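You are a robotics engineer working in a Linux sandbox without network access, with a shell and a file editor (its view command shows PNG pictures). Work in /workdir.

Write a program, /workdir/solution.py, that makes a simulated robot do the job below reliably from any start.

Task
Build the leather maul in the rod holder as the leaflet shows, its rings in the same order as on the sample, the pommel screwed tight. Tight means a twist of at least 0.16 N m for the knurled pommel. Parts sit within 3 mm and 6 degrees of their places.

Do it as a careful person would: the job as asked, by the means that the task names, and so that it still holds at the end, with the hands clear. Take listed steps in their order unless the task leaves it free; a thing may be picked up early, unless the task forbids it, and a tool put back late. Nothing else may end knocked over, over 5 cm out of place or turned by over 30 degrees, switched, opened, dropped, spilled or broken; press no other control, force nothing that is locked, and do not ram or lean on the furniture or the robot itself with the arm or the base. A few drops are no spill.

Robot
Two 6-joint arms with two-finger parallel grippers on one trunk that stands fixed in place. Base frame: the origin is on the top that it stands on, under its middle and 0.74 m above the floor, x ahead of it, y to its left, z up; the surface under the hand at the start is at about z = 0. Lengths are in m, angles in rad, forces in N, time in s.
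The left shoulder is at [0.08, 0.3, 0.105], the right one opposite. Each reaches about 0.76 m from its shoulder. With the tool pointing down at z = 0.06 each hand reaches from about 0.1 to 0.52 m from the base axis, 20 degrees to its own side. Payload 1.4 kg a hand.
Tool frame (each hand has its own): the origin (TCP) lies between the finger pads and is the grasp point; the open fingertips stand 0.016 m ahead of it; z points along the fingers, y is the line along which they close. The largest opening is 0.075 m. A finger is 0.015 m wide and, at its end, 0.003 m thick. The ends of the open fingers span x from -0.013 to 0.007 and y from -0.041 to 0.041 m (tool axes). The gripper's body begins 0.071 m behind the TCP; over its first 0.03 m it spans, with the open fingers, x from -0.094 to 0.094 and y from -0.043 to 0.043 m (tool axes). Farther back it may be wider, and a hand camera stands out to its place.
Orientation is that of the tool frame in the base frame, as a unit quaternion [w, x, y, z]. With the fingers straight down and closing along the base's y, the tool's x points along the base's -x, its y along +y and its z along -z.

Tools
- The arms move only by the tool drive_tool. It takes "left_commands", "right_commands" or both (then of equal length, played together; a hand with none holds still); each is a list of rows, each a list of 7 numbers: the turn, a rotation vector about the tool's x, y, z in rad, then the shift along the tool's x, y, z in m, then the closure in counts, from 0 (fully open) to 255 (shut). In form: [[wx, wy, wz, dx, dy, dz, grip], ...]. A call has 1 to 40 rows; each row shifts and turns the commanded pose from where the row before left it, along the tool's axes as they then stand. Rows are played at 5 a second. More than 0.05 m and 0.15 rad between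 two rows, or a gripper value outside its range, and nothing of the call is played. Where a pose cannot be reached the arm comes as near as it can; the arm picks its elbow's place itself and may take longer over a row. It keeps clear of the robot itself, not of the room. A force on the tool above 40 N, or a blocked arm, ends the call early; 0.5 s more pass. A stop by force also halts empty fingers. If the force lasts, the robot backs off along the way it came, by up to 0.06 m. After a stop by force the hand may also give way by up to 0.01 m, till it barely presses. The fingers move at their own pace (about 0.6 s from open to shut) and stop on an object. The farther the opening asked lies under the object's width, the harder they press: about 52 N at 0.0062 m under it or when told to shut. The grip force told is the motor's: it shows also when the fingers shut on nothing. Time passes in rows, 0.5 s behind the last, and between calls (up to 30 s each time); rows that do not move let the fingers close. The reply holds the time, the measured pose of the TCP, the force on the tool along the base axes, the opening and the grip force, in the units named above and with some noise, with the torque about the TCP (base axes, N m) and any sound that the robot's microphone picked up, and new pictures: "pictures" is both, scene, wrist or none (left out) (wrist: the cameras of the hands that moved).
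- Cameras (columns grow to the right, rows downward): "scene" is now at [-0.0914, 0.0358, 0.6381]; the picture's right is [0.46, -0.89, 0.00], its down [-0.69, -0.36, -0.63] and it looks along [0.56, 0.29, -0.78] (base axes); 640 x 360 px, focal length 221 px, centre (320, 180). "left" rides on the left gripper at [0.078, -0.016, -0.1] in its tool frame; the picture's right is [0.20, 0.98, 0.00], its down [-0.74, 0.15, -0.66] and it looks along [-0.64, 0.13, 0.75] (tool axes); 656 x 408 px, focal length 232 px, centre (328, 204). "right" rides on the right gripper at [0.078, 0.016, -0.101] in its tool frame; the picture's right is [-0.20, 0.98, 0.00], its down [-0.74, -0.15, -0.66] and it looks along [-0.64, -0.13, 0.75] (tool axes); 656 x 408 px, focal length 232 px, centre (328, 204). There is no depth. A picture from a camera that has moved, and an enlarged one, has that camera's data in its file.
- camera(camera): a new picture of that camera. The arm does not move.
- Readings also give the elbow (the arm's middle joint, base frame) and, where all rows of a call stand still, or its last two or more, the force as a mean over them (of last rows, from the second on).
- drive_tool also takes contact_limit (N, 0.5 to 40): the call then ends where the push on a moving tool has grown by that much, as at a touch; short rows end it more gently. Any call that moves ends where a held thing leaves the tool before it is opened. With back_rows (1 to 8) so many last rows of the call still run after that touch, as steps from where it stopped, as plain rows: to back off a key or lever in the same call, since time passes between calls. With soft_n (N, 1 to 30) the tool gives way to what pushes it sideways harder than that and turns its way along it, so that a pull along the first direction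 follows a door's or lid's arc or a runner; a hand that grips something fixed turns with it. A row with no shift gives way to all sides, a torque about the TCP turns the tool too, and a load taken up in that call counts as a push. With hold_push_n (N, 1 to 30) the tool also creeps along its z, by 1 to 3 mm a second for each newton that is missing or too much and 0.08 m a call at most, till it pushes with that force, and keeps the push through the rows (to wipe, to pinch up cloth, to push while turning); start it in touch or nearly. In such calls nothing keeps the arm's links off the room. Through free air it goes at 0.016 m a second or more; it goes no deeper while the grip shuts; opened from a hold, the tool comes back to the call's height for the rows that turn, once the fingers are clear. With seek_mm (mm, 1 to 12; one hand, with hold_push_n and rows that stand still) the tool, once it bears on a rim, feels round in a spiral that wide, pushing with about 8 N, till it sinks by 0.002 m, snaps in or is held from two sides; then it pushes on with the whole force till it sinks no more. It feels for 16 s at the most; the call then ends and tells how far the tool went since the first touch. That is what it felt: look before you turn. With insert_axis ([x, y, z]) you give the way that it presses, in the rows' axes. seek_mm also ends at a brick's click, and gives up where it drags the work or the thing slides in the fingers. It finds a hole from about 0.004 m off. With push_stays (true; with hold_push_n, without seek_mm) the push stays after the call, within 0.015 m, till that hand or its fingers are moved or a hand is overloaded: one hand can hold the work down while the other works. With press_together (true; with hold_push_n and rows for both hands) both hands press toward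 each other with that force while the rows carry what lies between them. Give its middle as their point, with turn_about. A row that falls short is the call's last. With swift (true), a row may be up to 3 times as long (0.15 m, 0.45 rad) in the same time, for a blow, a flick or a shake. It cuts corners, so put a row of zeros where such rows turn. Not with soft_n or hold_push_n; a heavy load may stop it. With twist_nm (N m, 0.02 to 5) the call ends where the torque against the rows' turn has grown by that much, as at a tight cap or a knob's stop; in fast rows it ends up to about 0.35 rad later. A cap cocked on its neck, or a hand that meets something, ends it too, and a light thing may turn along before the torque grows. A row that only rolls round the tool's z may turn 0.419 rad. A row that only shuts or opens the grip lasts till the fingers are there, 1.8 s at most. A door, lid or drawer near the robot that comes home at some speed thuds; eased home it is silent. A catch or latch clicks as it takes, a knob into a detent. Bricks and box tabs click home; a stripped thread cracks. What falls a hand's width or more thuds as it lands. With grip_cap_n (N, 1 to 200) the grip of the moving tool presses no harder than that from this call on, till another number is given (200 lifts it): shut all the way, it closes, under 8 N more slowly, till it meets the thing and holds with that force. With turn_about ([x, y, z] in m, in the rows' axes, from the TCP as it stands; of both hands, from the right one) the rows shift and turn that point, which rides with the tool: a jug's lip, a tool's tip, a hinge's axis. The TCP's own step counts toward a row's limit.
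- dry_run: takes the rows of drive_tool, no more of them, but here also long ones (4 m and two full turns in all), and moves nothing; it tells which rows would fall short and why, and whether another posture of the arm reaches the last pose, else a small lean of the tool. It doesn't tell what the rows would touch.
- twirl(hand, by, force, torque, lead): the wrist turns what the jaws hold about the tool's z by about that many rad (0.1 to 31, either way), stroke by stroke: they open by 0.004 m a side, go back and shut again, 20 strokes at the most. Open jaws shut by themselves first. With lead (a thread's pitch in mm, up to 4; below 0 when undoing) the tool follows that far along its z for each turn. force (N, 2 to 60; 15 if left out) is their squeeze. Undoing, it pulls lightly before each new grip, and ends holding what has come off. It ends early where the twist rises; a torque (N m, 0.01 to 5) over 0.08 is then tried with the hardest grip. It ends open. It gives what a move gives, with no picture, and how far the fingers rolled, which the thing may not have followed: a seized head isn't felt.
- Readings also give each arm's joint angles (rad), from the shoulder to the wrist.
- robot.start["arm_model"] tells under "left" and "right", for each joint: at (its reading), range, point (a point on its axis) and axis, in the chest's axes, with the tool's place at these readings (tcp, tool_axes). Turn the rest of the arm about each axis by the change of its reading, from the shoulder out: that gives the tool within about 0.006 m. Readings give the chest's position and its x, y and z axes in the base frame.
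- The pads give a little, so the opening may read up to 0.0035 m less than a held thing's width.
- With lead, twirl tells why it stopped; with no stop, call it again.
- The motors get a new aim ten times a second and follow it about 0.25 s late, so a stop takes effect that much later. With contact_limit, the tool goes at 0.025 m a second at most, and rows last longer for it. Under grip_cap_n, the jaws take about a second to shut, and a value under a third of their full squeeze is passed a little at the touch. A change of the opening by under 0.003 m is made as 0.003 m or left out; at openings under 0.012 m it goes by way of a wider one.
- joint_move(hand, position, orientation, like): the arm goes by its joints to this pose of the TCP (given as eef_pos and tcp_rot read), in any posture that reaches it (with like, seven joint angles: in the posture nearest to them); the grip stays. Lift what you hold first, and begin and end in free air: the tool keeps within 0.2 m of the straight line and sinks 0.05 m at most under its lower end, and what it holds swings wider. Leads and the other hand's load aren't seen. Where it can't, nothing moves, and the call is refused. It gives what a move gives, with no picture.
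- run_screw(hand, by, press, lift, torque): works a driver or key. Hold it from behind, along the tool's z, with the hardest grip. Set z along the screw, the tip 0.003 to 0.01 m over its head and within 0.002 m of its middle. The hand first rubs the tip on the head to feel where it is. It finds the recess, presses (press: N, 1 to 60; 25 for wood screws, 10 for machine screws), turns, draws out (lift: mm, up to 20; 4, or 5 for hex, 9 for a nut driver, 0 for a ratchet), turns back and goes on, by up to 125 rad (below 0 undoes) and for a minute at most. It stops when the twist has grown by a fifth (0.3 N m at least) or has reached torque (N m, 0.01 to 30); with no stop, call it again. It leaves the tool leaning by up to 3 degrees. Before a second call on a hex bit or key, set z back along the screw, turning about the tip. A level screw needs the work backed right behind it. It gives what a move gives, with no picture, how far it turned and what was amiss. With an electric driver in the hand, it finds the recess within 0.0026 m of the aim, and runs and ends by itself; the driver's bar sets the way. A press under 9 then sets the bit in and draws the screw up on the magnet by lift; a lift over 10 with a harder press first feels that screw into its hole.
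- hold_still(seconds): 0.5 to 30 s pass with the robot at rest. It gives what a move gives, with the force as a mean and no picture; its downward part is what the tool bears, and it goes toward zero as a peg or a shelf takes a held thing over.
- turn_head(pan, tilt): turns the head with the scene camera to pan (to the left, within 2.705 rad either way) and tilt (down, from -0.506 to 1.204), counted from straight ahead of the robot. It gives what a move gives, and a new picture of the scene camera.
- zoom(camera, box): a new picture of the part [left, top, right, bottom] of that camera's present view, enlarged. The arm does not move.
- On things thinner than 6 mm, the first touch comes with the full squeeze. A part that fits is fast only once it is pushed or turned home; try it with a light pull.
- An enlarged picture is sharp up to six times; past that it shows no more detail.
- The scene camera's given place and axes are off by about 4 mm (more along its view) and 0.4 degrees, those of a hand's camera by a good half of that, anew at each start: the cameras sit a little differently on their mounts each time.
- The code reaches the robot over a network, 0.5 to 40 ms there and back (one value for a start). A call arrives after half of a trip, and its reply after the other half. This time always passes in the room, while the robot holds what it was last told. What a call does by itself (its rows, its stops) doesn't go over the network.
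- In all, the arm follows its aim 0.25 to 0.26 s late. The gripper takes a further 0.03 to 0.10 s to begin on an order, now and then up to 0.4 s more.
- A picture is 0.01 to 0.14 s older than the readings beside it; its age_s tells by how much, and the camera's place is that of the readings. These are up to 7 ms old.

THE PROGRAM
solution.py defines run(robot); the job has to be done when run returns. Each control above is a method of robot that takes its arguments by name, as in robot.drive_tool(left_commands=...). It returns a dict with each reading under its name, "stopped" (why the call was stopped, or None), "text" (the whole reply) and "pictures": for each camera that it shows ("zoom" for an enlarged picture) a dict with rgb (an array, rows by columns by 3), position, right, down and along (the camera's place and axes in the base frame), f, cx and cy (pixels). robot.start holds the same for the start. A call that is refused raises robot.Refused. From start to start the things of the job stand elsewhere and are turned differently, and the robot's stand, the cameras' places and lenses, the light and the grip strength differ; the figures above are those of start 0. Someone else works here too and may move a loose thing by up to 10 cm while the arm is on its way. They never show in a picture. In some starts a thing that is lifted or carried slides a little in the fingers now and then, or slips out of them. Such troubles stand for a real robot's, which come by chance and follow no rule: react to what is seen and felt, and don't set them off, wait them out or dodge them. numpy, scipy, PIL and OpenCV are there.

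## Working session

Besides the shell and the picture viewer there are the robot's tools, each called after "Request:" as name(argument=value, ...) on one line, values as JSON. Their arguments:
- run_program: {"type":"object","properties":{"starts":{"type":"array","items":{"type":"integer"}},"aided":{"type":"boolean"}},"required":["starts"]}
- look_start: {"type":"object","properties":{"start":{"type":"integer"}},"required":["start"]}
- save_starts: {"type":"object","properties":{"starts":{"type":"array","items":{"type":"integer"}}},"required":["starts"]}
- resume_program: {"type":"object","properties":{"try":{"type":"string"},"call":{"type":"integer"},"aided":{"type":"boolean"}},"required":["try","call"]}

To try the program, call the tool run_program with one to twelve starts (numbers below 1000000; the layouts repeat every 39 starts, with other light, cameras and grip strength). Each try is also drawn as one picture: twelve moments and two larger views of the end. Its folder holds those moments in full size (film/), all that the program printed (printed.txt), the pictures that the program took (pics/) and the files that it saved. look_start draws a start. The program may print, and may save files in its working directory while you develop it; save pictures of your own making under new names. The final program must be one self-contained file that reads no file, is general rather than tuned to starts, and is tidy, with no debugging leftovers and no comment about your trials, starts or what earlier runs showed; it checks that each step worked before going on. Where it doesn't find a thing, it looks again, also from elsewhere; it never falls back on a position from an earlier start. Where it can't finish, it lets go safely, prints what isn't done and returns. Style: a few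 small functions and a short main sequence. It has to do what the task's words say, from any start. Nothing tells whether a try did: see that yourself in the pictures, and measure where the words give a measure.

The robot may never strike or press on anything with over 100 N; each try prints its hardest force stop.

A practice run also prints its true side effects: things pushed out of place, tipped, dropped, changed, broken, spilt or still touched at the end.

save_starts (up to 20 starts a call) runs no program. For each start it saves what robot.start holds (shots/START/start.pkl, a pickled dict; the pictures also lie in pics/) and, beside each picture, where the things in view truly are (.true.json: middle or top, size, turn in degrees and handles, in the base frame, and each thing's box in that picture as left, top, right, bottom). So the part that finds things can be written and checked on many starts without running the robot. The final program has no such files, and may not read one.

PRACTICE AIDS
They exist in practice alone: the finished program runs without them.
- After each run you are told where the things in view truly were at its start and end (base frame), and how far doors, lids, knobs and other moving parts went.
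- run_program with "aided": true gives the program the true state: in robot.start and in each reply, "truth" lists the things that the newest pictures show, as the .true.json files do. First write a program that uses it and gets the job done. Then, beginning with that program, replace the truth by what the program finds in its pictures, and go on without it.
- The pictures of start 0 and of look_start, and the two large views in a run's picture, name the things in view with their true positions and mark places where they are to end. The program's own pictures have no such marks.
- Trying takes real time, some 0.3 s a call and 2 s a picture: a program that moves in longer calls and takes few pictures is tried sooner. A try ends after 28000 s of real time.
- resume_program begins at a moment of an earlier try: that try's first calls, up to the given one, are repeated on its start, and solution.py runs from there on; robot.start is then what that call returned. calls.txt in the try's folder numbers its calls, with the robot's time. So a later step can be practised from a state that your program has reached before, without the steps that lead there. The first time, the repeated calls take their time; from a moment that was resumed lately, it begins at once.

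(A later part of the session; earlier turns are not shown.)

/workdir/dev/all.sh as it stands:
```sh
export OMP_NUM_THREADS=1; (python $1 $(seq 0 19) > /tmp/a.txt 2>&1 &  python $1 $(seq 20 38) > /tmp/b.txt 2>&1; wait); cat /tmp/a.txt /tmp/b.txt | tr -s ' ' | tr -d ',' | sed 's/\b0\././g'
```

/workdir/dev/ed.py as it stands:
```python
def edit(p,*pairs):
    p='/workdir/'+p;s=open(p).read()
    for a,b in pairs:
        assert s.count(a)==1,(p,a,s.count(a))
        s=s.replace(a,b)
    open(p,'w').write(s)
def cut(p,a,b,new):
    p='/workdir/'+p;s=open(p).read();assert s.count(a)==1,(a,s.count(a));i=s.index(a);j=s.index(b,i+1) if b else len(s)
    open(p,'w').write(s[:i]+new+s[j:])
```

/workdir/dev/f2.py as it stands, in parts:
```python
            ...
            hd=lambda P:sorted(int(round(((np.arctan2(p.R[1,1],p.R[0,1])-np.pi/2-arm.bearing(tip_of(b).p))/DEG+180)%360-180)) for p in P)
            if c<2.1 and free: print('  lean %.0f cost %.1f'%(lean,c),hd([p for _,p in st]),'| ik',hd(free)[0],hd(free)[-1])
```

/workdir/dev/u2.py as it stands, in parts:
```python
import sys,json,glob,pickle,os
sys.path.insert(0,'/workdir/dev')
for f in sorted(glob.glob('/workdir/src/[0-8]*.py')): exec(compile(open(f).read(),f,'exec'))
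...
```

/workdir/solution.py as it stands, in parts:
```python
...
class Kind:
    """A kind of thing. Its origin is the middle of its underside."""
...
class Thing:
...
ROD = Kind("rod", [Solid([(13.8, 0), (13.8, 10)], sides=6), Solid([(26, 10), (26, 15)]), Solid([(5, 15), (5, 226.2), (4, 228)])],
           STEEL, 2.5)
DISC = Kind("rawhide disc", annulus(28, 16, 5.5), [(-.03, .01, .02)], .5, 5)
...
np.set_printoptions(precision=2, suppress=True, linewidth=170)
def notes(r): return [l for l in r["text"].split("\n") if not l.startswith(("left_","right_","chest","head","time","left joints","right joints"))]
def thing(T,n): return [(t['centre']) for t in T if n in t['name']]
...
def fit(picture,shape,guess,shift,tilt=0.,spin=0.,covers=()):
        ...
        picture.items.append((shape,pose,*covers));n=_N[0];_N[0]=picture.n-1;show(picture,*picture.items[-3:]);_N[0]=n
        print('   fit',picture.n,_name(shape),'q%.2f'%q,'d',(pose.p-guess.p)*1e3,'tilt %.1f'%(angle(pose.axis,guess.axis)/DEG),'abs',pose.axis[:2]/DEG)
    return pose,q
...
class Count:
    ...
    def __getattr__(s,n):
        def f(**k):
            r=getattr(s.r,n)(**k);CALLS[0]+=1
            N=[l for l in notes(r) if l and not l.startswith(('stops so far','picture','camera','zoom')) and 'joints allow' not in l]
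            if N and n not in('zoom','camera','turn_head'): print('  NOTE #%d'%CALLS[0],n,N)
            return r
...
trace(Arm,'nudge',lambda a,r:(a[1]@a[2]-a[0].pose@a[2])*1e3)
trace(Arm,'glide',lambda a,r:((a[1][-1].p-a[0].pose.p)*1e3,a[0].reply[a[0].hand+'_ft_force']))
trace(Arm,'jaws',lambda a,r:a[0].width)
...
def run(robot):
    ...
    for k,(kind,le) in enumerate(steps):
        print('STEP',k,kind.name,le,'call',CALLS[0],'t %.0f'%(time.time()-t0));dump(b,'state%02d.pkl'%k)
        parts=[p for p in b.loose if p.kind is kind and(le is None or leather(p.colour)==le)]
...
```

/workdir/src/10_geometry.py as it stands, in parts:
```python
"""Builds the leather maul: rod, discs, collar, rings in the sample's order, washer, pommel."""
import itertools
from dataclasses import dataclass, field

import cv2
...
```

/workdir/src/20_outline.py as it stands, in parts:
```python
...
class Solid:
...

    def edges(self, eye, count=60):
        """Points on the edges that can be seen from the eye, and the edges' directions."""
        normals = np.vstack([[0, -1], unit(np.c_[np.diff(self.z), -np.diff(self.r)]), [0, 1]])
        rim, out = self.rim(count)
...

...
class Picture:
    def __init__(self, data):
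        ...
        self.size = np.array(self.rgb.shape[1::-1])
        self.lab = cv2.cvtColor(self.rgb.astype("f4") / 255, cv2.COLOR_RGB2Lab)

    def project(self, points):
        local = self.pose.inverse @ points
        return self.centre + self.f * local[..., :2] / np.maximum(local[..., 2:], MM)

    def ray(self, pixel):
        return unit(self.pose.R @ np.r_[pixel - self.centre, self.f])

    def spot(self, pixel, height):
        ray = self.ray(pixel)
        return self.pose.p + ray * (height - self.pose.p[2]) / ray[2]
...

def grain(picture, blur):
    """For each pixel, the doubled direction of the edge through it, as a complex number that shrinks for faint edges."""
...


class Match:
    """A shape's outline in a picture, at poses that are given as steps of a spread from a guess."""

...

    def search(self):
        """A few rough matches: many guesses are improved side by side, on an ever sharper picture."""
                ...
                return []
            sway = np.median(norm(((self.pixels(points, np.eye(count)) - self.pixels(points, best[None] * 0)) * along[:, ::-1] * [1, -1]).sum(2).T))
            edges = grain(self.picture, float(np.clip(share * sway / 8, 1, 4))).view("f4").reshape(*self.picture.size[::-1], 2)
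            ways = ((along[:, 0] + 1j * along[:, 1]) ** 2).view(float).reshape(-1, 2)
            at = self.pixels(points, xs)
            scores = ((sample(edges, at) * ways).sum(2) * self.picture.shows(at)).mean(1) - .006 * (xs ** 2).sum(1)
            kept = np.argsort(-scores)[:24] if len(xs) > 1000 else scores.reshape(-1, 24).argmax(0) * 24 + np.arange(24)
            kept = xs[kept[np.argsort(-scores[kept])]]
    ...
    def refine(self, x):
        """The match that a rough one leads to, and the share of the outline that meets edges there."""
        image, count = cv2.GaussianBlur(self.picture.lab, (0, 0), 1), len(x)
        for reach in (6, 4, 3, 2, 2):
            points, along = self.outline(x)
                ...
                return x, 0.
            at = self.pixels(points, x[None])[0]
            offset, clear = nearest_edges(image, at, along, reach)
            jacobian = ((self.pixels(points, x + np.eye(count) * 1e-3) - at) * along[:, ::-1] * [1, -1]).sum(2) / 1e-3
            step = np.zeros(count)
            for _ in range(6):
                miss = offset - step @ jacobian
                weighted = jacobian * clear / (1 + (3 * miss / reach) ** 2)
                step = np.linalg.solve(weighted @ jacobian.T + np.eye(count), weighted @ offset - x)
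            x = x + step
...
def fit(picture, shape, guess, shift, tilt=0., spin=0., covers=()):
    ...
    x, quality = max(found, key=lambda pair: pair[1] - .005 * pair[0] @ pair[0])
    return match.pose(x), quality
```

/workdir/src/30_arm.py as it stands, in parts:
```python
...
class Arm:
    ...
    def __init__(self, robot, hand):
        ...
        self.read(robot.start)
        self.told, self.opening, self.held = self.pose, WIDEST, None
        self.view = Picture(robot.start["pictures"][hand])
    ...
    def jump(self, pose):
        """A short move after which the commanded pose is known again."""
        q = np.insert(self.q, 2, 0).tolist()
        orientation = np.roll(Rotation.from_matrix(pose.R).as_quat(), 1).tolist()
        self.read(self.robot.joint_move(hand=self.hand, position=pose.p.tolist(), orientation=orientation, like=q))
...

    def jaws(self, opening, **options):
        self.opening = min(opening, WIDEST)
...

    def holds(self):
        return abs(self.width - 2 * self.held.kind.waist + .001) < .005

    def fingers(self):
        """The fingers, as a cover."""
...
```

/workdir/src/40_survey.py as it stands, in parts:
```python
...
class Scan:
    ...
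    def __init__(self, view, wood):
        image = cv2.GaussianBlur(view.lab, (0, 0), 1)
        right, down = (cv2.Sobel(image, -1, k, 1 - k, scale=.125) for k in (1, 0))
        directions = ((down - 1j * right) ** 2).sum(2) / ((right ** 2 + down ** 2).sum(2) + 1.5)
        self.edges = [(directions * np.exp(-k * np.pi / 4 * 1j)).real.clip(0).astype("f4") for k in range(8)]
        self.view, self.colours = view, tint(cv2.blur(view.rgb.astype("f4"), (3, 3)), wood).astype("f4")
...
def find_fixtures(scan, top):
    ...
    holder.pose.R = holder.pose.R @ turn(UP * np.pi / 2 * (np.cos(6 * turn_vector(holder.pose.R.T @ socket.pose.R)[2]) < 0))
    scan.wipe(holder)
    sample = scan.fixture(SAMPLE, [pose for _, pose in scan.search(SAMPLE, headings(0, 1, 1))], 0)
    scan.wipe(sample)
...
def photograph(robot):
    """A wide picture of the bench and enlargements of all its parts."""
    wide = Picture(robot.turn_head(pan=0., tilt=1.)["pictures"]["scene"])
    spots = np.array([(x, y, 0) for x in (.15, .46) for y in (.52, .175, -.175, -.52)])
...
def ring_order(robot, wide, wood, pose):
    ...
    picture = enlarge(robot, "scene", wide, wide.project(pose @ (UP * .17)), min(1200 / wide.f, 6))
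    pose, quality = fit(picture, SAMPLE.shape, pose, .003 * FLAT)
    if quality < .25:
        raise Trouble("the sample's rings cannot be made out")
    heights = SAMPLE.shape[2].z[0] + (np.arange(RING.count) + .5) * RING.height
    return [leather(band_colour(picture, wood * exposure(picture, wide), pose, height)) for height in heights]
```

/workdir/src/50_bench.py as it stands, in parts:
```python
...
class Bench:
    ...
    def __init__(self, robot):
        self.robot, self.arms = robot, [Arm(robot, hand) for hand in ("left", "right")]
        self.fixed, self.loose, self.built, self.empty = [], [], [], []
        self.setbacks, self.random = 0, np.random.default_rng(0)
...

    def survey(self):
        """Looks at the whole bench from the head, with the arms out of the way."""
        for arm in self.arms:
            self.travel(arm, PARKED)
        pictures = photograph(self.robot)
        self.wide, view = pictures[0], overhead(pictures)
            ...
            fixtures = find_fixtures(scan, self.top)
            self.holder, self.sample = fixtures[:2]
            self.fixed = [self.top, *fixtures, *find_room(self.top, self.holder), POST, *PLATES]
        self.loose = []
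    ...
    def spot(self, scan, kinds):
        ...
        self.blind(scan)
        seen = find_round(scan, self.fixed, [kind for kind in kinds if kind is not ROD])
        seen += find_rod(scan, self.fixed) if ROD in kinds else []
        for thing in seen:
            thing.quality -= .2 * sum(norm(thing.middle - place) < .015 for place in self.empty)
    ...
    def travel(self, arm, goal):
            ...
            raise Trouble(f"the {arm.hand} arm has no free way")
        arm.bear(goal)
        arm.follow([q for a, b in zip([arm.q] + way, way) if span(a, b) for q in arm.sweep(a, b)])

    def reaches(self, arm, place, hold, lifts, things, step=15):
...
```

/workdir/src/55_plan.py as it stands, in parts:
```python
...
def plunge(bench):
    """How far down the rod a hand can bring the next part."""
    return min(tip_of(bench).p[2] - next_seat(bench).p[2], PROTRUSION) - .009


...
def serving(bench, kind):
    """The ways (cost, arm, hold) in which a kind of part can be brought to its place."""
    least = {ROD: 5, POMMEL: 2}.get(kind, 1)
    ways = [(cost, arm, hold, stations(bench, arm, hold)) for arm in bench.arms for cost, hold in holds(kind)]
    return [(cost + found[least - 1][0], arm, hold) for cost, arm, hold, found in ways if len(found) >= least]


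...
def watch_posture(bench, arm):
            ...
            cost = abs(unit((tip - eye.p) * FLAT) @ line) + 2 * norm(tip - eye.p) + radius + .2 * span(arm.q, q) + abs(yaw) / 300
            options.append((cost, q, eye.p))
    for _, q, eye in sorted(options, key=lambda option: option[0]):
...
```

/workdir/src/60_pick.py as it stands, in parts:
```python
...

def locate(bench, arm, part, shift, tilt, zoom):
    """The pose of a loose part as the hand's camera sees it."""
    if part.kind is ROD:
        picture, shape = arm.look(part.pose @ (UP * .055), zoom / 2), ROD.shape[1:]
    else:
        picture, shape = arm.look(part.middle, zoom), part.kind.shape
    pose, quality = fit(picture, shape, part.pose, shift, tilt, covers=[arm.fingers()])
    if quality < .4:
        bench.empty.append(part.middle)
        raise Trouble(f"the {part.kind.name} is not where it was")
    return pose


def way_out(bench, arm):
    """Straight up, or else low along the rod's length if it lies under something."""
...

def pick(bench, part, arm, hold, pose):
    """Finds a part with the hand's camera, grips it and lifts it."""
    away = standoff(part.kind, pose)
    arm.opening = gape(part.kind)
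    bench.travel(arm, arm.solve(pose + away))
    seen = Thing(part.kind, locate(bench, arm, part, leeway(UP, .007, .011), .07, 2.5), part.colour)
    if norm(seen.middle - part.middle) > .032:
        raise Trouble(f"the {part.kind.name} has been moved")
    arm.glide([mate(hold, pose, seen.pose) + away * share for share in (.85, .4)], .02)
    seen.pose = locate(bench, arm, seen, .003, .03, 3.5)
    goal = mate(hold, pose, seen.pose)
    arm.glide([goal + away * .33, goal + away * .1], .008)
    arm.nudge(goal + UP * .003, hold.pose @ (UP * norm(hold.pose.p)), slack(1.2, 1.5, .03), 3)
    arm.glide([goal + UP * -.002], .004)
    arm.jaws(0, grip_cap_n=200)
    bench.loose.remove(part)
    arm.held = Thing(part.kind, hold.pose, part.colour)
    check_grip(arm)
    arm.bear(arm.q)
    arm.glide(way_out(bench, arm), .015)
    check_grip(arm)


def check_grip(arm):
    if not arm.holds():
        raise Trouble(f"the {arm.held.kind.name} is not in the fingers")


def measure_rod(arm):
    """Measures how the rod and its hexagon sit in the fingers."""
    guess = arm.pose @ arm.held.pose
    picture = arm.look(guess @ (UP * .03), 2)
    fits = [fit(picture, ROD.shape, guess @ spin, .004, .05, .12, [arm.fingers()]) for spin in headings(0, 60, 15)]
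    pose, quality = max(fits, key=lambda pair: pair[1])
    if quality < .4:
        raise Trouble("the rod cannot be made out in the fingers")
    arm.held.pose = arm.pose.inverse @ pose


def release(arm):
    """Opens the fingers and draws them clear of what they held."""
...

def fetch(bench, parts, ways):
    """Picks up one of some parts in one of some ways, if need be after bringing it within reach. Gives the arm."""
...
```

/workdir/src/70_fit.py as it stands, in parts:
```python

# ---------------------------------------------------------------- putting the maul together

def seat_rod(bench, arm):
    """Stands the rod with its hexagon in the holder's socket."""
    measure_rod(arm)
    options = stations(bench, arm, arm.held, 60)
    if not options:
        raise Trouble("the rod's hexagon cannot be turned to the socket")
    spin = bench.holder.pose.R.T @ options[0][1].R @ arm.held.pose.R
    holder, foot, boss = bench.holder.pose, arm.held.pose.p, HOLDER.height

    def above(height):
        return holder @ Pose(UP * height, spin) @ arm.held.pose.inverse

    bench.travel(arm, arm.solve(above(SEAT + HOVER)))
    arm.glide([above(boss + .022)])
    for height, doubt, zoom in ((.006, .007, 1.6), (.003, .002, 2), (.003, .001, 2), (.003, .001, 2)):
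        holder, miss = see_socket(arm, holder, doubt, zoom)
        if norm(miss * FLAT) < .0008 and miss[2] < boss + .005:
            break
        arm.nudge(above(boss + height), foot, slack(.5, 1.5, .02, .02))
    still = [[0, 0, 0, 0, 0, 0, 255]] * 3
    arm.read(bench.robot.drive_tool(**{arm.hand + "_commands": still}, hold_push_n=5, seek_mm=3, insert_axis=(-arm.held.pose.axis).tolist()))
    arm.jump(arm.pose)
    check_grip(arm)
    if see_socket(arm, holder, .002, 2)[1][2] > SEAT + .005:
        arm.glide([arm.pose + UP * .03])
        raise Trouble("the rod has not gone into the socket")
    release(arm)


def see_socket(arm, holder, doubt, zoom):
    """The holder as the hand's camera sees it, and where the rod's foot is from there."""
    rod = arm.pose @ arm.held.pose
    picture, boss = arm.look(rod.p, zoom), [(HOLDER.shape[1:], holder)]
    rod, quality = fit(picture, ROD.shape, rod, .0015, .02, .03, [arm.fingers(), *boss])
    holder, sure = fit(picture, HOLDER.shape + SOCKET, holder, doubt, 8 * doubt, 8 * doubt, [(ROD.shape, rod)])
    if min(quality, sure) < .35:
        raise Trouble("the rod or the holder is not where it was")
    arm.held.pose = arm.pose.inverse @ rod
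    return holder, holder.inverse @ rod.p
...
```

```bash
cd /workdir; python - <<'E'
import sys;sys.path.insert(0,'/workdir/dev')
from ed import *
edit('src/20_outline.py',
('''    def edges(self, eye, count=60):
        """Points on the edges that can be seen from the eye, and the edges' directions."""
''','''    def edges(self, eye):
        """Points on the edges that can be seen from the eye, and the edges' directions."""
        count = 6 * round(65 * self.r.max() ** .5)
'''),
('''    return match.pose(x), quality
''','''    return match.pose(x), quality


def certain(found, name, least=.35):
    """The pose of a match, if it is good enough."""
    pose, quality = found
    if quality < least:
        raise Trouble(f"the {name} cannot be made out")
    return pose
'''))
edit('src/30_arm.py',
("self.told, self.opening, self.held = self.pose, WIDEST, None","self.told, self.opening, self.held, self.refuge = self.pose, WIDEST, None, None"),
('''        q = np.insert(self.q, 2, 0).tolist()
''','''        q, self.told = np.insert(self.q, 2, 0).tolist(), self.pose
'''),
('''    def jaws(self, opening, **options):''','''    def press(self, way, force, seconds, **options):
        """Creeps one way until the tool bears with a force."""
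        rows = [[0, 0, 0, 0, 0, 0, round(255 * (1 - self.opening / WIDEST))]] * round(5 * seconds)
        options.update({self.hand + "_commands": rows}, hold_push_n=force, insert_axis=(way @ self.pose.R).tolist())
        self.read(self.robot.drive_tool(**options))
        self.jump(self.pose)

    def jaws(self, opening, **options):'''))
edit('src/40_survey.py',
('''    scan.wipe(holder)
''',''),
('''    pose, quality = fit(picture, SAMPLE.shape, pose, .003 * FLAT)
    if quality < .25:
        raise Trouble("the sample's rings cannot be made out")
''','''    pose = certain(fit(picture, SAMPLE.shape, pose, .003 * FLAT), SAMPLE.name, .25)
'''))
edit('src/50_bench.py',
('''        seen = find_round(scan, self.fixed, [kind for kind in kinds if kind is not ROD])
        seen += find_rod(scan, self.fixed) if ROD in kinds else []
''','''        seen = find_rod(scan, self.fixed) if ROD in kinds else []
        scan.wipe(Thing(Kind("boss", HOLDER.shape[1:]), self.holder.pose))
        seen += find_round(scan, self.fixed, [kind for kind in kinds if kind is not ROD])
'''),
('''        arm.bear(goal)
''','''        arm.bear(goal)
        arm.refuge = None
'''),
('''            self.holder, self.sample = fixtures[:2]
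''','''            self.holder = fixtures[0]
            self.order = ring_order(self.robot, self.wide, self.wood, fixtures[1].pose)
'''))
edit('src/55_plan.py',
('''    return min(tip_of(bench).p[2] - next_seat(bench).p[2], PROTRUSION) - .009
''','''    return np.clip(tip_of(bench).p[2] - next_seat(bench).p[2], .018, PROTRUSION) - .009
'''),
('''    return [(cost + found[least - 1][0], arm, hold) for cost, arm, hold, found in ways if len(found) >= least]
''','''    ways = [(cost + found[least - 1][0], arm, hold) for cost, arm, hold, found in ways if len(found) >= least]
    return sorted(ways, key=lambda way: way[0])
'''),
("least = {ROD: 5, POMMEL: 2}.get(kind, 1)","least = 5 if kind is ROD else 1"),
("            options.append((cost, q, eye.p))","            options.append((cost + .3 * bench.whim(), q, eye.p))"))
cut('src/60_pick.py','def locate(','def way_out','''def locate(bench, arm, part, shift, tilt, zoom):
    """The pose of a part as the hand's camera sees it."""
    if part.kind is ROD:
        picture, shape = arm.look(part.pose @ (UP * .035), zoom * .7), ROD.shape[1:]
    else:
        picture, shape = arm.look(part.middle, zoom), part.kind.shape
    pose, quality = fit(picture, shape, part.pose, shift, tilt, covers=[arm.fingers()])
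    if quality < .4:
        bench.empty.append(part.middle)
        raise Trouble(f"the {part.kind.name} is not where it was")
    return pose


''')
cut('src/60_pick.py','def pick(bench','def fetch(','''def pick(bench, part, arm, hold, pose):
    """Finds a part with the hand's camera, grips it and lifts it."""
    away, expected = standoff(part.kind, pose), part.middle
    arm.opening = gape(part.kind)
    bench.travel(arm, arm.solve(pose + away))
    part.pose = locate(bench, arm, part, leeway(UP, .008, .011), .06, 2.5)
    if norm(part.middle - expected) > .035:
        raise Trouble(f"the {part.kind.name} has been moved")
    arm.refuge = mate(hold, pose, part.pose) + away
    arm.glide([arm.refuge + away * share for share in (-.15, -.6)], .02)
    part.pose = locate(bench, arm, part, .003, .03, 3.5)
    goal = mate(hold, pose, part.pose)
    arm.glide([goal + away * .33, goal + away * .1], .008)
    arm.nudge(goal + UP * .003, hold.pose @ (UP * norm(hold.pose.p)), slack(1.2, 1.5, .03), 3)
    arm.glide([goal + UP * -.002], .004)
    arm.jaws(0, grip_cap_n=200)
    check_grip(arm, part.kind)
    bench.loose.remove(part)
    arm.held, arm.refuge = Thing(part.kind, hold.pose, part.colour), None
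    arm.bear(arm.q)
    arm.glide(way_out(bench, arm), .015)
    check_grip(arm, part.kind)


def check_grip(arm, kind):
    if abs(arm.width - 2 * kind.waist + .001) > .005:
        raise Trouble(f"the {kind.name} is not in the fingers")


def see_held(arm, picture, slide, covers=()):
    """Measures how a part sits in the fingers, where it may have slid by about so much, and gives its pose."""
    kind, guess, covers = arm.held.kind, arm.pose @ arm.held.pose, [arm.fingers(), *covers]
    check_grip(arm, kind)
    if kind is ROD:
        spins, shift = headings(-30, 30, 15) if slide > .005 else headings(0, 1, 1), leeway(guess.axis, slide, min(slide, .004))
        fits = [fit(picture, kind.shape, guess @ spin, shift, min(10 * slide, .08), min(20 * slide, .12), covers) for spin in spins]
    else:
        fits = [fit(picture, kind.shape, guess, leeway(arm.pose.R[:, 1], slide / 2, slide), (.02, 30 * slide), covers=covers)]
    arm.held.pose = arm.pose.inverse @ certain(max(fits, key=lambda pair: pair[1]), f"{kind.name} in the fingers", .4)
    return arm.pose @ arm.held.pose


def inspect(arm):
    """Looks for a part in the fingers after it has been carried."""
    if arm.held.kind is ROD:
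        return see_held(arm, arm.look(arm.pose @ arm.held.pose @ (UP * .01), 1.6), .02)
    return see_held(arm, arm.look(arm.pose @ arm.held.middle, 3), .005)


def release(arm):
    """Opens the fingers and draws them clear of what they held."""
    kind = arm.held.kind
    arm.jaws(gape(kind))
    arm.held = None
    arm.bear(arm.q)
    arm.glide([arm.pose + standoff(kind, arm.pose)], .02)


def put_down(bench, arm, then=()):
    """Stands what a hand holds on a free place."""
    with suppress(Trouble):
        inspect(arm)
    found = set_down(bench, arm.held, arm, arm.held, then)
    if not found:
        raise Trouble(f"there is no place for the {arm.held.kind.name}")
    thing, pose = found
    bench.travel(arm, arm.solve(pose + UP * HOVER))
    with suppress(Trouble):
        inspect(arm)
    pose = mate(arm.held, pose, thing.pose)
    arm.glide([pose + UP * .015])
    arm.nudge(pose + UP * .013, arm.held.pose.p, slack(4, 3, .015), 2)
    arm.press(-UP, 2, 3)
    bench.loose.append(thing)
    release(arm)


''')
edit('src/30_arm.py',('''    def holds(self):
        return abs(self.width - 2 * self.held.kind.waist + .001) < .005

''',''))
edit('src/10_geometry.py',("import itertools\n","import itertools\nfrom contextlib import suppress\n"))
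open('/workdir/src/70_fit.py','w').write('''

# ---------------------------------------------------------------- putting the maul together

def seat_rod(bench, arm):
    """Stands the rod with its hexagon in the holder's socket."""
    inspect(arm)
    options = stations(bench, arm, arm.held, 60)
    if not options:
        raise Trouble("the rod's hexagon cannot be turned to the socket")
    holder, boss = bench.holder.pose, HOLDER.height

    def above(height):
        poses = [holder @ (spin + UP * height) @ arm.held.pose.inverse for spin in headings(0, 360, 60)]
        return min(poses, key=lambda pose: angle(pose.axis, options[0][1].axis))

    bench.travel(arm, arm.solve(above(SEAT + HOVER)))
    inspect(arm)
    arm.refuge = above(SEAT + HOVER)
    arm.glide([above(boss + .022)])
    for doubt, zoom in ((.008, 1.6), (.002, 2), (.001, 2), (.001, 2), (.001, 2)):
        picture = arm.look(arm.pose @ arm.held.pose.p, zoom)
        rod = see_held(arm, picture, .003, [(HOLDER.shape[1:], holder)])
        holder = certain(fit(picture, HOLDER.shape + SOCKET, holder, doubt, 7 * doubt, 7 * doubt, [(ROD.shape, rod)]), HOLDER.name)
        miss = holder.inverse @ rod.p
        if norm(miss * FLAT) < .0008 and miss[2] < boss + .005:
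            break
        arm.nudge(above(boss + .003 + doubt / 2), arm.held.pose.p, slack(.5, 1.5, .02, .02))
    arm.press(-rod.axis, 5, .6, seek_mm=3)
    rod = see_held(arm, arm.look(arm.pose @ arm.held.pose.p, 2), .003, [(HOLDER.shape[1:], holder)])
    if (holder.inverse @ rod.p)[2] > SEAT + .006:
        raise Trouble("the rod has not gone into the socket")
    arm.refuge = None
    release(arm)


class Aim:
    """The rod's tip as the hand that brings a part to it sees it, with its distance checked from the side by the other hand."""

    def __init__(self, bench, arm):
        self.arm, self.watcher, self.tip = arm, bench.other(arm), tip_of(bench)
        self.stack = [Solid([(part.kind.radius / MM, ((part.pose.p - self.tip.p)[2] + z) / MM) for z in (0, part.kind.height)])
                      for part in bench.built[1:][-4:]]
        self.side = None

    def look(self, doubt, zoom=3.5):
        """Measures anew, and gives the held part's place from the tip."""
        arm, first = self.arm, self.side is None
        spire, stack = (TIP + self.stack, []) if first else (TIP, [(self.stack, self.tip)] * bool(self.stack))
        picture = arm.look((arm.pose @ arm.held.pose.p + self.tip.p) / 2, zoom)
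        part = see_held(arm, picture, .005 if first else .002)
        covers = [(arm.held.kind.shape, part), arm.fingers(), *stack]
        tip = certain(fit(picture, spire, self.tip, doubt, 7 * doubt, covers=covers), "rod's tip")
        self.tip = part @ self.from_side(part, tip, unit(tip.p - picture.pose.p), spire, stack)
        return self.tip.inverse @ part.p

    def from_side(self, part, tip, ray, spire, stack):
        """The tip's pose from the part, with what the own camera cannot tell along its ray taken from the side."""
        kind, first = self.arm.held.kind, self.side is None
        side = self.side or Pose(tip.p)
        picture = self.watcher.look(side.p, 3.5 if first else 6)
        across, frame = unit(side.p - picture.pose.p), side @ tip.inverse
        covers = [(covered, frame @ pose) for covered, pose in ((kind.shape, part), self.arm.fingers(), *stack)]
        shift, tilt = leeway(across, 0, .014 if first else .002), .05 if first else .015
        self.side = certain(fit(picture, spire, side, shift, tilt, covers=covers), "rod's tip from the side")
        frame = self.side @ tip.inverse
        shift, covers = np.transpose([frame.R @ ray * .002, across * .005, UP * .0002]), [(self.arm.fingers()[0], frame @ self.arm.pose)]
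        seen = certain(fit(picture, kind.shape, frame @ part, shift, (0, .03), covers=covers), f"{kind.name} from the side")
        self.side += shift[:, 1] * np.linalg.solve(shift, seen.p - frame @ part.p)[1]
        return seen.inverse @ self.side

    def pose(self, height):
        return mate(self.arm.held, self.station, self.tip + self.tip.axis * height)

    def approach(self, bench, station):
        """Carries the part to just over the tip."""
        self.station = station
        bench.travel(self.arm, self.arm.solve(self.pose(.04)))
        bench.travel(self.watcher, watch_posture(bench, self.watcher))
        self.look(.008, 2.2)
        self.arm.refuge = self.pose(.04)
        self.arm.glide([self.pose(.03), self.pose(.012)])

    def enter(self):
        """Centres the part over the tip and lowers it on."""
        arm = self.arm
        for _ in range(3):
            for doubt in (.002, .001, .001, .001, .001):
                miss = self.look(doubt)
                if norm(miss * FLAT) < .0007 and miss[2] < .005:
                    break
                arm.nudge(self.pose(.003), arm.held.pose.p, slack(.4, 1))
            arm.refuge = self.pose(.04)
            arm.nudge(self.pose(-.003), arm.held.pose.p, slack(.4, 1, .05), 1)
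            arm.glide([self.pose(-.009)], .004)
            miss = self.look(.001)
            if norm(miss * FLAT) < .002 and miss[2] < -.0035:
                return
            arm.glide([arm.pose + UP * (.008 - miss[2])], .006)
        raise Trouble(f"the {arm.held.kind.name} does not go onto the rod")


def thread(bench, arm):
    """Puts a part on the rod and lets it slide home."""
    options = [(cost + bench.whim(), pose) for cost, pose in stations(bench, arm, arm.held)]
    if not options:
        raise Trouble("the rod's tip is out of reach")
    aim = Aim(bench, arm)
    aim.approach(bench, min(options, key=lambda option: option[0])[1])
    aim.enter()
    arm.glide([aim.pose(0) + UP * -plunge(bench)], .01)
    arm.jaws(gape(arm.held.kind))
    arm.held = None
    arm.bear(arm.q)
    arm.glide([arm.refuge], .02)


def landed(bench, kind):
    """Whether the head's camera sees the next part in its place."""
    place, rod = next_seat(bench), [(ROD.shape, bench.built[0].pose)] if bench.built else []
    if kind is POMMEL:
        place, rod = place + UP * .008, []
    picture = enlarge(bench.robot, "scene", bench.wide, bench.wide.project(place @ (UP * kind.height / 2)), 2.5 if kind is ROD else 6)
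    arms = [([arm.balls(arm.q) for arm in bench.arms], Pose(np.zeros(3)))]
    shape = ROD.shape[1:] if kind is ROD else kind.shape
    pose, quality = fit(picture, shape, place, leeway(UP, .007, .0015), covers=rod + arms)
    return quality > .4 and norm(pose.p - place.p) < (.012 if kind is POMMEL else .005)
''')
open('/workdir/src/90_main.py','w').write('''

# ---------------------------------------------------------------- the job

MOST_SETBACKS = 25


def sequence(bench):
    """The parts in the order in which they go on: kind and leather."""
    rings = [(RING, name) for name in bench.order]
    return [(ROD, None)] + [(DISC, None)] * DISC.count + [(COLLAR, None), *rings, (WASHER, None), (POMMEL, None)]


def find(bench, kind, name):
    """The loose parts of a kind and a leather; if none is known, the hands look for one."""
    for _ in itertools.chain([None], bench.look_around(kind)):
        parts = [part for part in bench.loose if part.kind is kind and (name is None or leather(part.colour) == name)]
        if parts:
            return parts
    raise Trouble(f"no {kind.name} of the right kind is in sight")


def back_off(arm):
    """Draws a hand clear of its work; it opens unless it carries something."""
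    if arm.held and arm.width < .002:
        arm.held = None
    if not arm.held and not arm.opening:
        arm.jaws(max(arm.width + .02, .05))
    arm.bear(arm.q)
    refuge, arm.refuge = arm.refuge, None
    if refuge:
        arm.glide([refuge], .012)


def add_part(bench, kind, name):
    """Fetches the next part and puts it in its place."""
    arm = fetch(bench, find(bench, kind, name), serving(bench, kind))
    place = seat_rod if kind is ROD else thread
    try:
        place(bench, arm)
    except Trouble:
        back_off(arm)
        if not arm.held:
            raise
        bench.setbacks += 1
        place(bench, arm)
    if not landed(bench, kind):
        bench.park()
        if not landed(bench, kind):
            raise Trouble(f"the {kind.name} is not in its place")
    bench.add(kind)


def clear_hands(bench):
    for arm in bench.arms:
        back_off(arm)
        if arm.held:
            put_down(bench, arm)
    bench.park()


def take_stock(bench):
    """Empties the hands and sees how far the maul is and where the parts are."""
    clear_hands(bench)
    if bench.order:
        for kind, _ in sequence(bench)[len(bench.built):][:1]:
            if landed(bench, kind):
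                bench.add(kind)
    if bench.missing(POMMEL) or any(part.kind is POMMEL for part in bench.loose):
        bench.survey()


def build(bench):
    take_stock(bench)
    for kind, name in sequence(bench)[len(bench.built):]:
        add_part(bench, kind, name)
    tighten(bench)
    clear_hands(bench)


def run(robot):
    bench, troubles = Bench(robot), (Trouble, robot.Refused)
    for arm in bench.arms:
        with suppress(*troubles):
            rise(arm)
    for _ in range(MOST_SETBACKS):
        try:
            build(bench)
            print("The maul is built and its pommel is tight.")
            return
        except troubles as trouble:
            print(f"Setback: {trouble}.")
            bench.setbacks += 1
    with suppress(*troubles):
        clear_hands(bench)
    print(f"Not done: {len(bench.built)} of {sum(kind.count for kind in PARTS)} parts are in place, and the pommel is not tight.")
''')
open('/workdir/src/80_screw.py','w').write('''

def tighten(bench):
    pass
''')
edit('src/50_bench.py',
("self.fixed, self.loose, self.built, self.empty = [], [], [], []","self.fixed, self.loose, self.built, self.empty, self.order = [], [], [], [], []"),
('''    def survey(self):
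        """Looks at the whole bench from the head, with the arms out of the way."""
        for arm in self.arms:
            self.travel(arm, PARKED)
''','''    def park(self):
        for arm in self.arms:
            self.travel(arm, PARKED)

    def add(self, kind):
        self.built.append(Thing(kind, next_seat(self)))
        self.setbacks = 0

    def survey(self):
        """Looks at the whole bench from the head, with the arms parked."""
'''))
E
cat > dev/tr.py <<'E'


# ================= dev tracing
import time,pickle,base64,traceback,dataclasses
np.set_printoptions(precision=2, suppress=True, linewidth=200)
_log=open('log.txt','w',buffering=1);_fits=open('fits.pkl','wb');CALLS=[0];_N=[0];_t0=time.time();RT=[0.]
def log(*a): print(*a,file=_log)
def enc(o):
    if isinstance(o,(list,tuple)): return [enc(x) for x in o]
    if dataclasses.is_dataclass(o): return {'@':type(o).__name__,**{f.name:enc(getattr(o,f.name)) for f in dataclasses.fields(o)}}
    return o
def _name(shape):
    for k in(*PARTS,HOLDER,SAMPLE):
        if shape[0] is k.shape[0] or k is ROD and shape[0] is k.shape[1]: return k.name.split()[-1]
    return 'tip' if shape[0] is TIP[0] else '?'
_fit=fit;_enlarge=enlarge
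def enlarge(robot,camera,view,pixel,zoom):
    p=_enlarge(robot,camera,view,pixel,zoom);p.call=CALLS[0];p.cam=camera;return p
def fit(picture,shape,guess,shift,tilt=0.,spin=0.,covers=()):
    pose,q=_fit(picture,shape,guess,shift,tilt,spin,covers)
    if hasattr(picture,'call'):
        import sys;who=sys._getframe(1);who=(who.f_back if who.f_code.co_name[0]=='<' else who).f_code.co_name
        pickle.dump(dict(call=picture.call,who=who,name=_name(shape),cam=picture.pose.p,args=enc([shape,guess,shift,tilt,spin,list(covers)]),pose=enc(pose),q=q),_fits);_fits.flush()
        log('   fit #%d'%picture.call,picture.cam[0],who,_name(shape),'q%.2f'%q,'d',(pose.p-guess.p)*1e3,'tilt %.1f'%(angle(pose.axis,guess.axis)/DEG))
    return pose,q
def trace(cls,name,fmt=None):
    f=getattr(cls,name) if cls else globals()[name]
    def g(*a,**k):
        r=f(*a,**k);log(' ',name,'#%d'%CALLS[0],*(fmt(a,r) if fmt else ()));return r
    setattr(cls,name,g) if cls else globals().__setitem__(name,g)
class Count:
    def __init__(s,r): s.r=r;s.start=r.start;s.Refused=r.Refused
    def __getattr__(s,n):
        def f(**k):
            CALLS[0]+=1
            try: r=getattr(s.r,n)(**k)
            except s.Refused as e: log('  REFUSED #%d'%CALLS[0],n,e);raise
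            RT[0]=r.get('time',RT[0])
            N=[l for l in r["text"].split("\n") if l and not l.startswith(("left_","right_","chest","head","time","left joints","right joints",'stops so far','picture','camera','zoom')) and 'joints allow' not in l]
            if N and n not in('zoom','camera','turn_head'): log('  NOTE #%d'%CALLS[0],n,N)
            return r
        return f
_init=Trouble.__init__
def _tinit(s,*a): _init(s,*a);log('TROUBLE #%d'%CALLS[0],*a)
Trouble.__init__=_tinit
trace(Aim,'look',lambda a,r:('miss',r*1e3,'held',a[0].arm.held.pose.p*1e3))
trace(Arm,'nudge',lambda a,r:((a[1]@a[2]-a[0].pose@a[2])*1e3,))
trace(Arm,'glide',lambda a,r:((a[1][-1].p-a[0].pose.p)*1e3,a[0].reply[a[0].hand+'_ft_force']))
trace(Arm,'press',lambda a,r:(a[0].pose.p*1e3,))
trace(Arm,'jaws',lambda a,r:(a[0].width,))
trace(None,'landed',lambda a,r:(r,))
trace(Bench,'survey',lambda a,r:(a[0].order,'\n    '+'; '.join('%s %s %.2f'%(leather(t.colour) if t.kind is RING else t.kind.name.split()[-1],(t.pose.p*1e3).round().astype(int),t.quality)+' tilt%d'%(angle(t.pose.axis,UP)/DEG)*int(t.pose.axis[2]<.99) for t in a[0].loose)))
_travel=Bench.travel
def _tr(b,arm,goal):
    c=CALLS[0];_travel(b,arm,goal)
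    if CALLS[0]>c: log('  travel #%d'%CALLS[0],arm.hand,arm.pose.p*1e3,(arm.forward(goal).p-arm.pose.p)*1e3)
Bench.travel=_tr
_pick=pick
def pick(b,part,arm,hold,pose):
    log('  PICK',arm.hand,part.pose.p*1e3,'lean %.0f'%(angle(pose.axis,-UP)/DEG),'heading %.0f'%(np.arctan2(pose.axis[1],pose.axis[0])/DEG),hold.pose.p*1e3);return _pick(b,part,arm,hold,pose)
def dump(b,name):
    f=lambda L:[(t.kind.name,t.pose.p,t.pose.R,t.colour,t.quality) for t in L]
    w=b.wide;pickle.dump(dict(fixed=f(b.fixed[1:-6]),loose=f(b.loose),built=f(b.built),far=b.top.corners.max(0),wood=b.wood,order=b.order,call=CALLS[0],
        arms=[(a.told.p,a.told.R,a.opening,a.mount.p,a.mount.R,a.q) for a in b.arms],
        wide=dict(f=w.f,cx=w.centre[0],cy=w.centre[1],position=w.pose.p,right=w.pose.R[:,0],down=w.pose.R[:,1],along=w.pose.R[:,2])),open(name,'wb'))
_add=add_part
def add_part(b,kind,name):
    log('STEP',len(b.built),kind.name,name,'#%d'%CALLS[0],'sim %.0f real %.0f'%(RT[0],time.time()-_t0));dump(b,'state%02d.pkl'%len(b.built));return _add(b,kind,name)
_tighten=tighten
def tighten(b):
    log('STEP tighten #%d'%CALLS[0],'sim %.0f real %.0f'%(RT[0],time.time()-_t0));dump(b,'state19.pkl');return _tighten(b)
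_run=run
def run(robot):
    global print
    _print=print
    def print(*a,**k):
        if k: return _print(*a,**k)
        _print('PRINT',*a,file=_log);_print(*a)
    try: _run(Count(robot))
    except Exception as e: log(traceback.format_exc());print('CRASH',repr(e))
    log('END #%d'%CALLS[0],'sim %.0f real %.0f'%(RT[0],time.time()-_t0))
E
sed -i 's/^    global print$/    global print/; s/^    _print=print$/    import builtins;_print=builtins.print/' dev/tr.py
cat > dev/mk.sh <<'E'
cd /workdir; cat src/*.py dev/tr.py > solution.py; echo "MOST_SETBACKS=${1:-4}" >> solution.py; python -m py_compile solution.py && python -m pyflakes solution.py 2>/dev/null | grep -v redefinition | head
E
sh dev/mk.sh; cd dev; python k1.py
```

```text
0.70 [ 7.96 13.88 15.6 ] [-3.43 -0.62] 0.35s [np.int64(8), np.int64(7)]
0.72 [ 6.75 14.66 14.23] [-3.05 -1.15] 0.33s [np.int64(8), np.int64(8)]
0.66 [11.63 15.48  5.28] [-1.35 -2.4 ] 0.33s [np.int64(8), np.int64(8)]
0.71 [ 4.97 14.54  6.85] [-0.67 -2.01] 0.30s [np.int64(8), np.int64(8)]
0.72 [8.14 5.61 8.19] [-0.2  -2.24] 0.33s [np.int64(8), np.int64(5)]
0.74 [6.13 6.2  7.83] [-1.02 -1.8 ] 0.29s [np.int64(8), np.int64(8)]
0.75 [ 11.04 -11.99  -4.66] [0.17 1.94] 0.32s [np.int64(8), np.int64(8)]
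0.78 [  5.16 -10.12  -4.67] [0.3  1.92] 0.29s [np.int64(8), np.int64(8)]
0.50 [ 11.05  -9.84 -10.66] [-0.86 -2.34] 0.31s [np.int64(8), np.int64(1)]
```

```bash
cd /workdir; python - <<'E'
import sys;sys.path.insert(0,'/workdir/dev')
from ed import *
cut('src/20_outline.py','def grain(','class Match','')
edit('src/20_outline.py',
('''        self.lab = cv2.cvtColor(self.rgb.astype("f4") / 255, cv2.COLOR_RGB2Lab)
''','''        self.lab = cv2.cvtColor(self.rgb.astype("f4") / 255, cv2.COLOR_RGB2Lab)
        self.smooth, self.grains = cv2.GaussianBlur(self.lab, (0, 0), 1), {}

    def grain(self, blur):
        """The doubled direction of the edge through each pixel, as a complex number that shrinks for faint edges."""
        if blur not in self.grains:
            image = cv2.GaussianBlur(self.lab, (0, 0), blur)
            right, down = (cv2.Sobel(image, -1, k, 1 - k, scale=blur / 8) for k in (1, 0))
            self.grains[blur] = ((down - 1j * right) ** 2).sum(2) / ((right ** 2 + down ** 2).sum(2) + 1.5)
        return self.grains[blur]
'''),
('''            sway = np.median(norm(((self.pixels(points, np.eye(count)) - self.pixels(points, best[None] * 0)) * along[:, ::-1] * [1, -1]).sum(2).T))
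            edges = grain(self.picture, float(np.clip(share * sway / 8, 1, 4))).view("f4").reshape(*self.picture.size[::-1], 2)
            ways = ((along[:, 0] + 1j * along[:, 1]) ** 2).view(float).reshape(-1, 2)
            at = self.pixels(points, xs)
            scores = ((sample(edges, at) * ways).sum(2) * self.picture.shows(at)).mean(1) - .006 * (xs ** 2).sum(1)
''','''            blur = np.clip(round(share * np.median(norm(self.slopes(points, along, best).T)) / 8), 1, 4)
            at = self.pixels(points, xs)
            agreement = sample(self.picture.grain(blur)[..., None].view("f4"), at) * ((along @ [[1], [1j]]) ** 2).view(float)
            scores = (agreement.sum(2) * self.picture.shows(at)).mean(1) - .006 * (xs ** 2).sum(1)
'''),
('''    def search(self):''','''    def slopes(self, points, along, x):
        """How far each step of the spread moves the outline across itself."""
        at = self.pixels(points, np.vstack([x, x + np.eye(len(x)) * 1e-3]))
        return ((at[1:] - at[0]) * along[:, ::-1] * [1, -1]).sum(2) / 1e-3

    def search(self):'''),
('''        image, count = cv2.GaussianBlur(self.picture.lab, (0, 0), 1), len(x)
''',''),
('''            at = self.pixels(points, x[None])[0]
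            offset, clear = nearest_edges(image, at, along, reach)
            jacobian = ((self.pixels(points, x + np.eye(count) * 1e-3) - at) * along[:, ::-1] * [1, -1]).sum(2) / 1e-3
            step = np.zeros(count)
''','''            offset, clear = nearest_edges(self.picture.smooth, self.pixels(points, x[None])[0], along, reach)
            jacobian, step = self.slopes(points, along, x), np.zeros_like(x)
'''),
("np.eye(count), weighted @ offset - x)","np.eye(len(x)), weighted @ offset - x)"))
edit('src/40_survey.py',('''        image = cv2.GaussianBlur(view.lab, (0, 0), 1)
        right, down = (cv2.Sobel(image, -1, k, 1 - k, scale=.125) for k in (1, 0))
        directions = ((down - 1j * right) ** 2).sum(2) / ((right ** 2 + down ** 2).sum(2) + 1.5)
        self.edges = [(directions * np.exp''','''        self.edges = [(view.grain(1) * np.exp'''))
E
cd dev; python k1.py; cat d8.py d5.py; ls /tmp/views.pkl /tmp/fix0.pkl
```

```text
0.70 [ 7.54 13.02 15.91] [-3.45 -0.65] 0.20s [np.int64(8), np.int64(6)]
0.72 [ 6.75 14.66 14.23] [-3.05 -1.15] 0.22s [np.int64(8), np.int64(8)]
0.66 [11.52 15.47  5.32] [-1.31 -2.4 ] 0.20s [np.int64(8), np.int64(8)]
0.71 [ 4.98 14.54  6.85] [-0.67 -2.01] 0.22s [np.int64(8), np.int64(8)]
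0.72 [8.11 5.6  8.2 ] [-0.19 -2.24] 0.18s [np.int64(8), np.int64(6)]
0.74 [6.23 6.2  7.79] [-1.07 -1.8 ] 0.20s [np.int64(8), np.int64(8)]
0.76 [ 11.4  -11.73  -4.83] [0.18 1.94] 0.20s [np.int64(8), np.int64(8)]
0.78 [  5.17 -10.12  -4.68] [0.3  1.92] 0.22s [np.int64(8), np.int64(8)]
0.50 [ 11.02  -9.85 -10.75] [-1.6  -3.37] 0.24s [np.int64(8), np.int64(1)]
from u2 import *
import time
ims=[]
for n in map(int,sys.argv[1:]):
    t0=time.time();s=scan_of(n);TT=truth_of(n);H=np.array([t['centre'] for t in TT if t['name']=='rod holder'][0])*FLAT
    top=find_top(s);s.open&=s.patch(np.vstack([top.corners[:4],top.corners[:4]+[.3,0,0]]))
    for a in parked_arms(n): s.wipe_arm(a)
    T,far=saved(n)
    for t in T[:3]+[POST]: s.wipe(t)
    r=find_rod(s,T);t=[t for t in TT if t['name']=='maul rod'][0]
    if not r: print(n,'none');continue
    r=r[0];d=(r.middle-t['centre']-(T[0].pose.p-H))*1e3;tl=angle(r.pose.axis,UP)/DEG
    if r.quality<.55 or norm(d)>9 or t['tilt']>1: print(n,'q%.2f'%r.quality,d.round(),'tilt %.0f/%d'%(tl,t['tilt']),'%.0fs'%(time.time()-t0))
    if t['tilt']>9: ims.append(crop(draw(canvas(s.view),s.view,ROD.shape,r.pose,s.covers),s.view.project(r.pose@[0,0,.07]),130,1,str(n)))
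    pickle.dump((r.pose.p,r.pose.R),open(f'/tmp/rod{n}.pkl','wb'))

if ims: grid(ims,4)
from u2 import *
import time
for n in map(int,sys.argv[1:]):
    t0=time.time();s=scan_of(n);TT=truth_of(n);H=np.array([t['centre'] for t in TT if t['name']=='rod holder'][0])*FLAT;o=[]
    top=find_top(s);far=top.corners.max(0)
    s.open&=s.patch(np.vstack([top.corners[:4],top.corners[:4]+[.3,0,0]]))
    for a in parked_arms(n): s.wipe_arm(a)
    try: fixed=find_fixtures(s,top)
    except Trouble as e: print(n,e);continue
    for m in fixed[4:]:
        d=(m.pose.p-fixed[0].pose.p)*1e3
        if abs(d[0]-22)>16 or abs(abs(d[1])-234)>9 or m.quality<.4: o.append('M%s %.2f'%(d.round(),m.quality))
    if len(fixed)<6: o.append('nomat')
    P=find_round(s,fixed,[DISC,COLLAR,RING,WASHER,POMMEL,STAND]);off=fixed[0].pose.p-H
    for kind in(DISC,COLLAR,RING,WASHER,POMMEL,STAND):
        Q=[round(float(p.quality),2) for p in P if p.kind is kind]+[0]*11;o+=['%s %s/%s'%(kind.name[-4:],Q[kind.count-1],Q[kind.count])]*(Q[kind.count-1]<.42-.07*(kind is STAND) or Q[kind.count]>.38)
    for t in TT:
        if t['name'] in('rawhide disc','brass collar','leather ring'):
            p=min(P,key=lambda p:norm(p.middle-off-t['centre']));d=p.middle-off-t['centre'];tl=angle(p.pose.axis,UP)/DEG;tt=min(t['tilt'],180-t['tilt'])
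            if p.kind.name!=t['name'] or norm(d)>.013 or abs(tl-tt)>8: o.append('\n     !%s %s tilt %d: %s %s tilt %d q%.2f'%(t['name'],t['centre'],tt,p.kind.name,(d*1e3).round(),tl,p.quality))
    o and print(n,*o,flush=True)
    pickle.dump(([(t.kind.name,t.pose.p,t.pose.R,t.quality,t.colour) for t in fixed+P],far),open(f'/tmp/fix{n}.pkl','wb'))
/tmp/fix0.pkl
/tmp/views.pkl
```

```bash
cd /workdir; sh dev/mk.sh 4; cd dev; mkdir -p /tmp/oldfix; cp /tmp/fix*.pkl /tmp/rod*.pkl /tmp/oldfix/; (sh all.sh d5.py > /tmp/d5.out; sh all.sh d8.py > /tmp/d8.out) > /dev/null 2>&1 &
```

```text
(no output)
```

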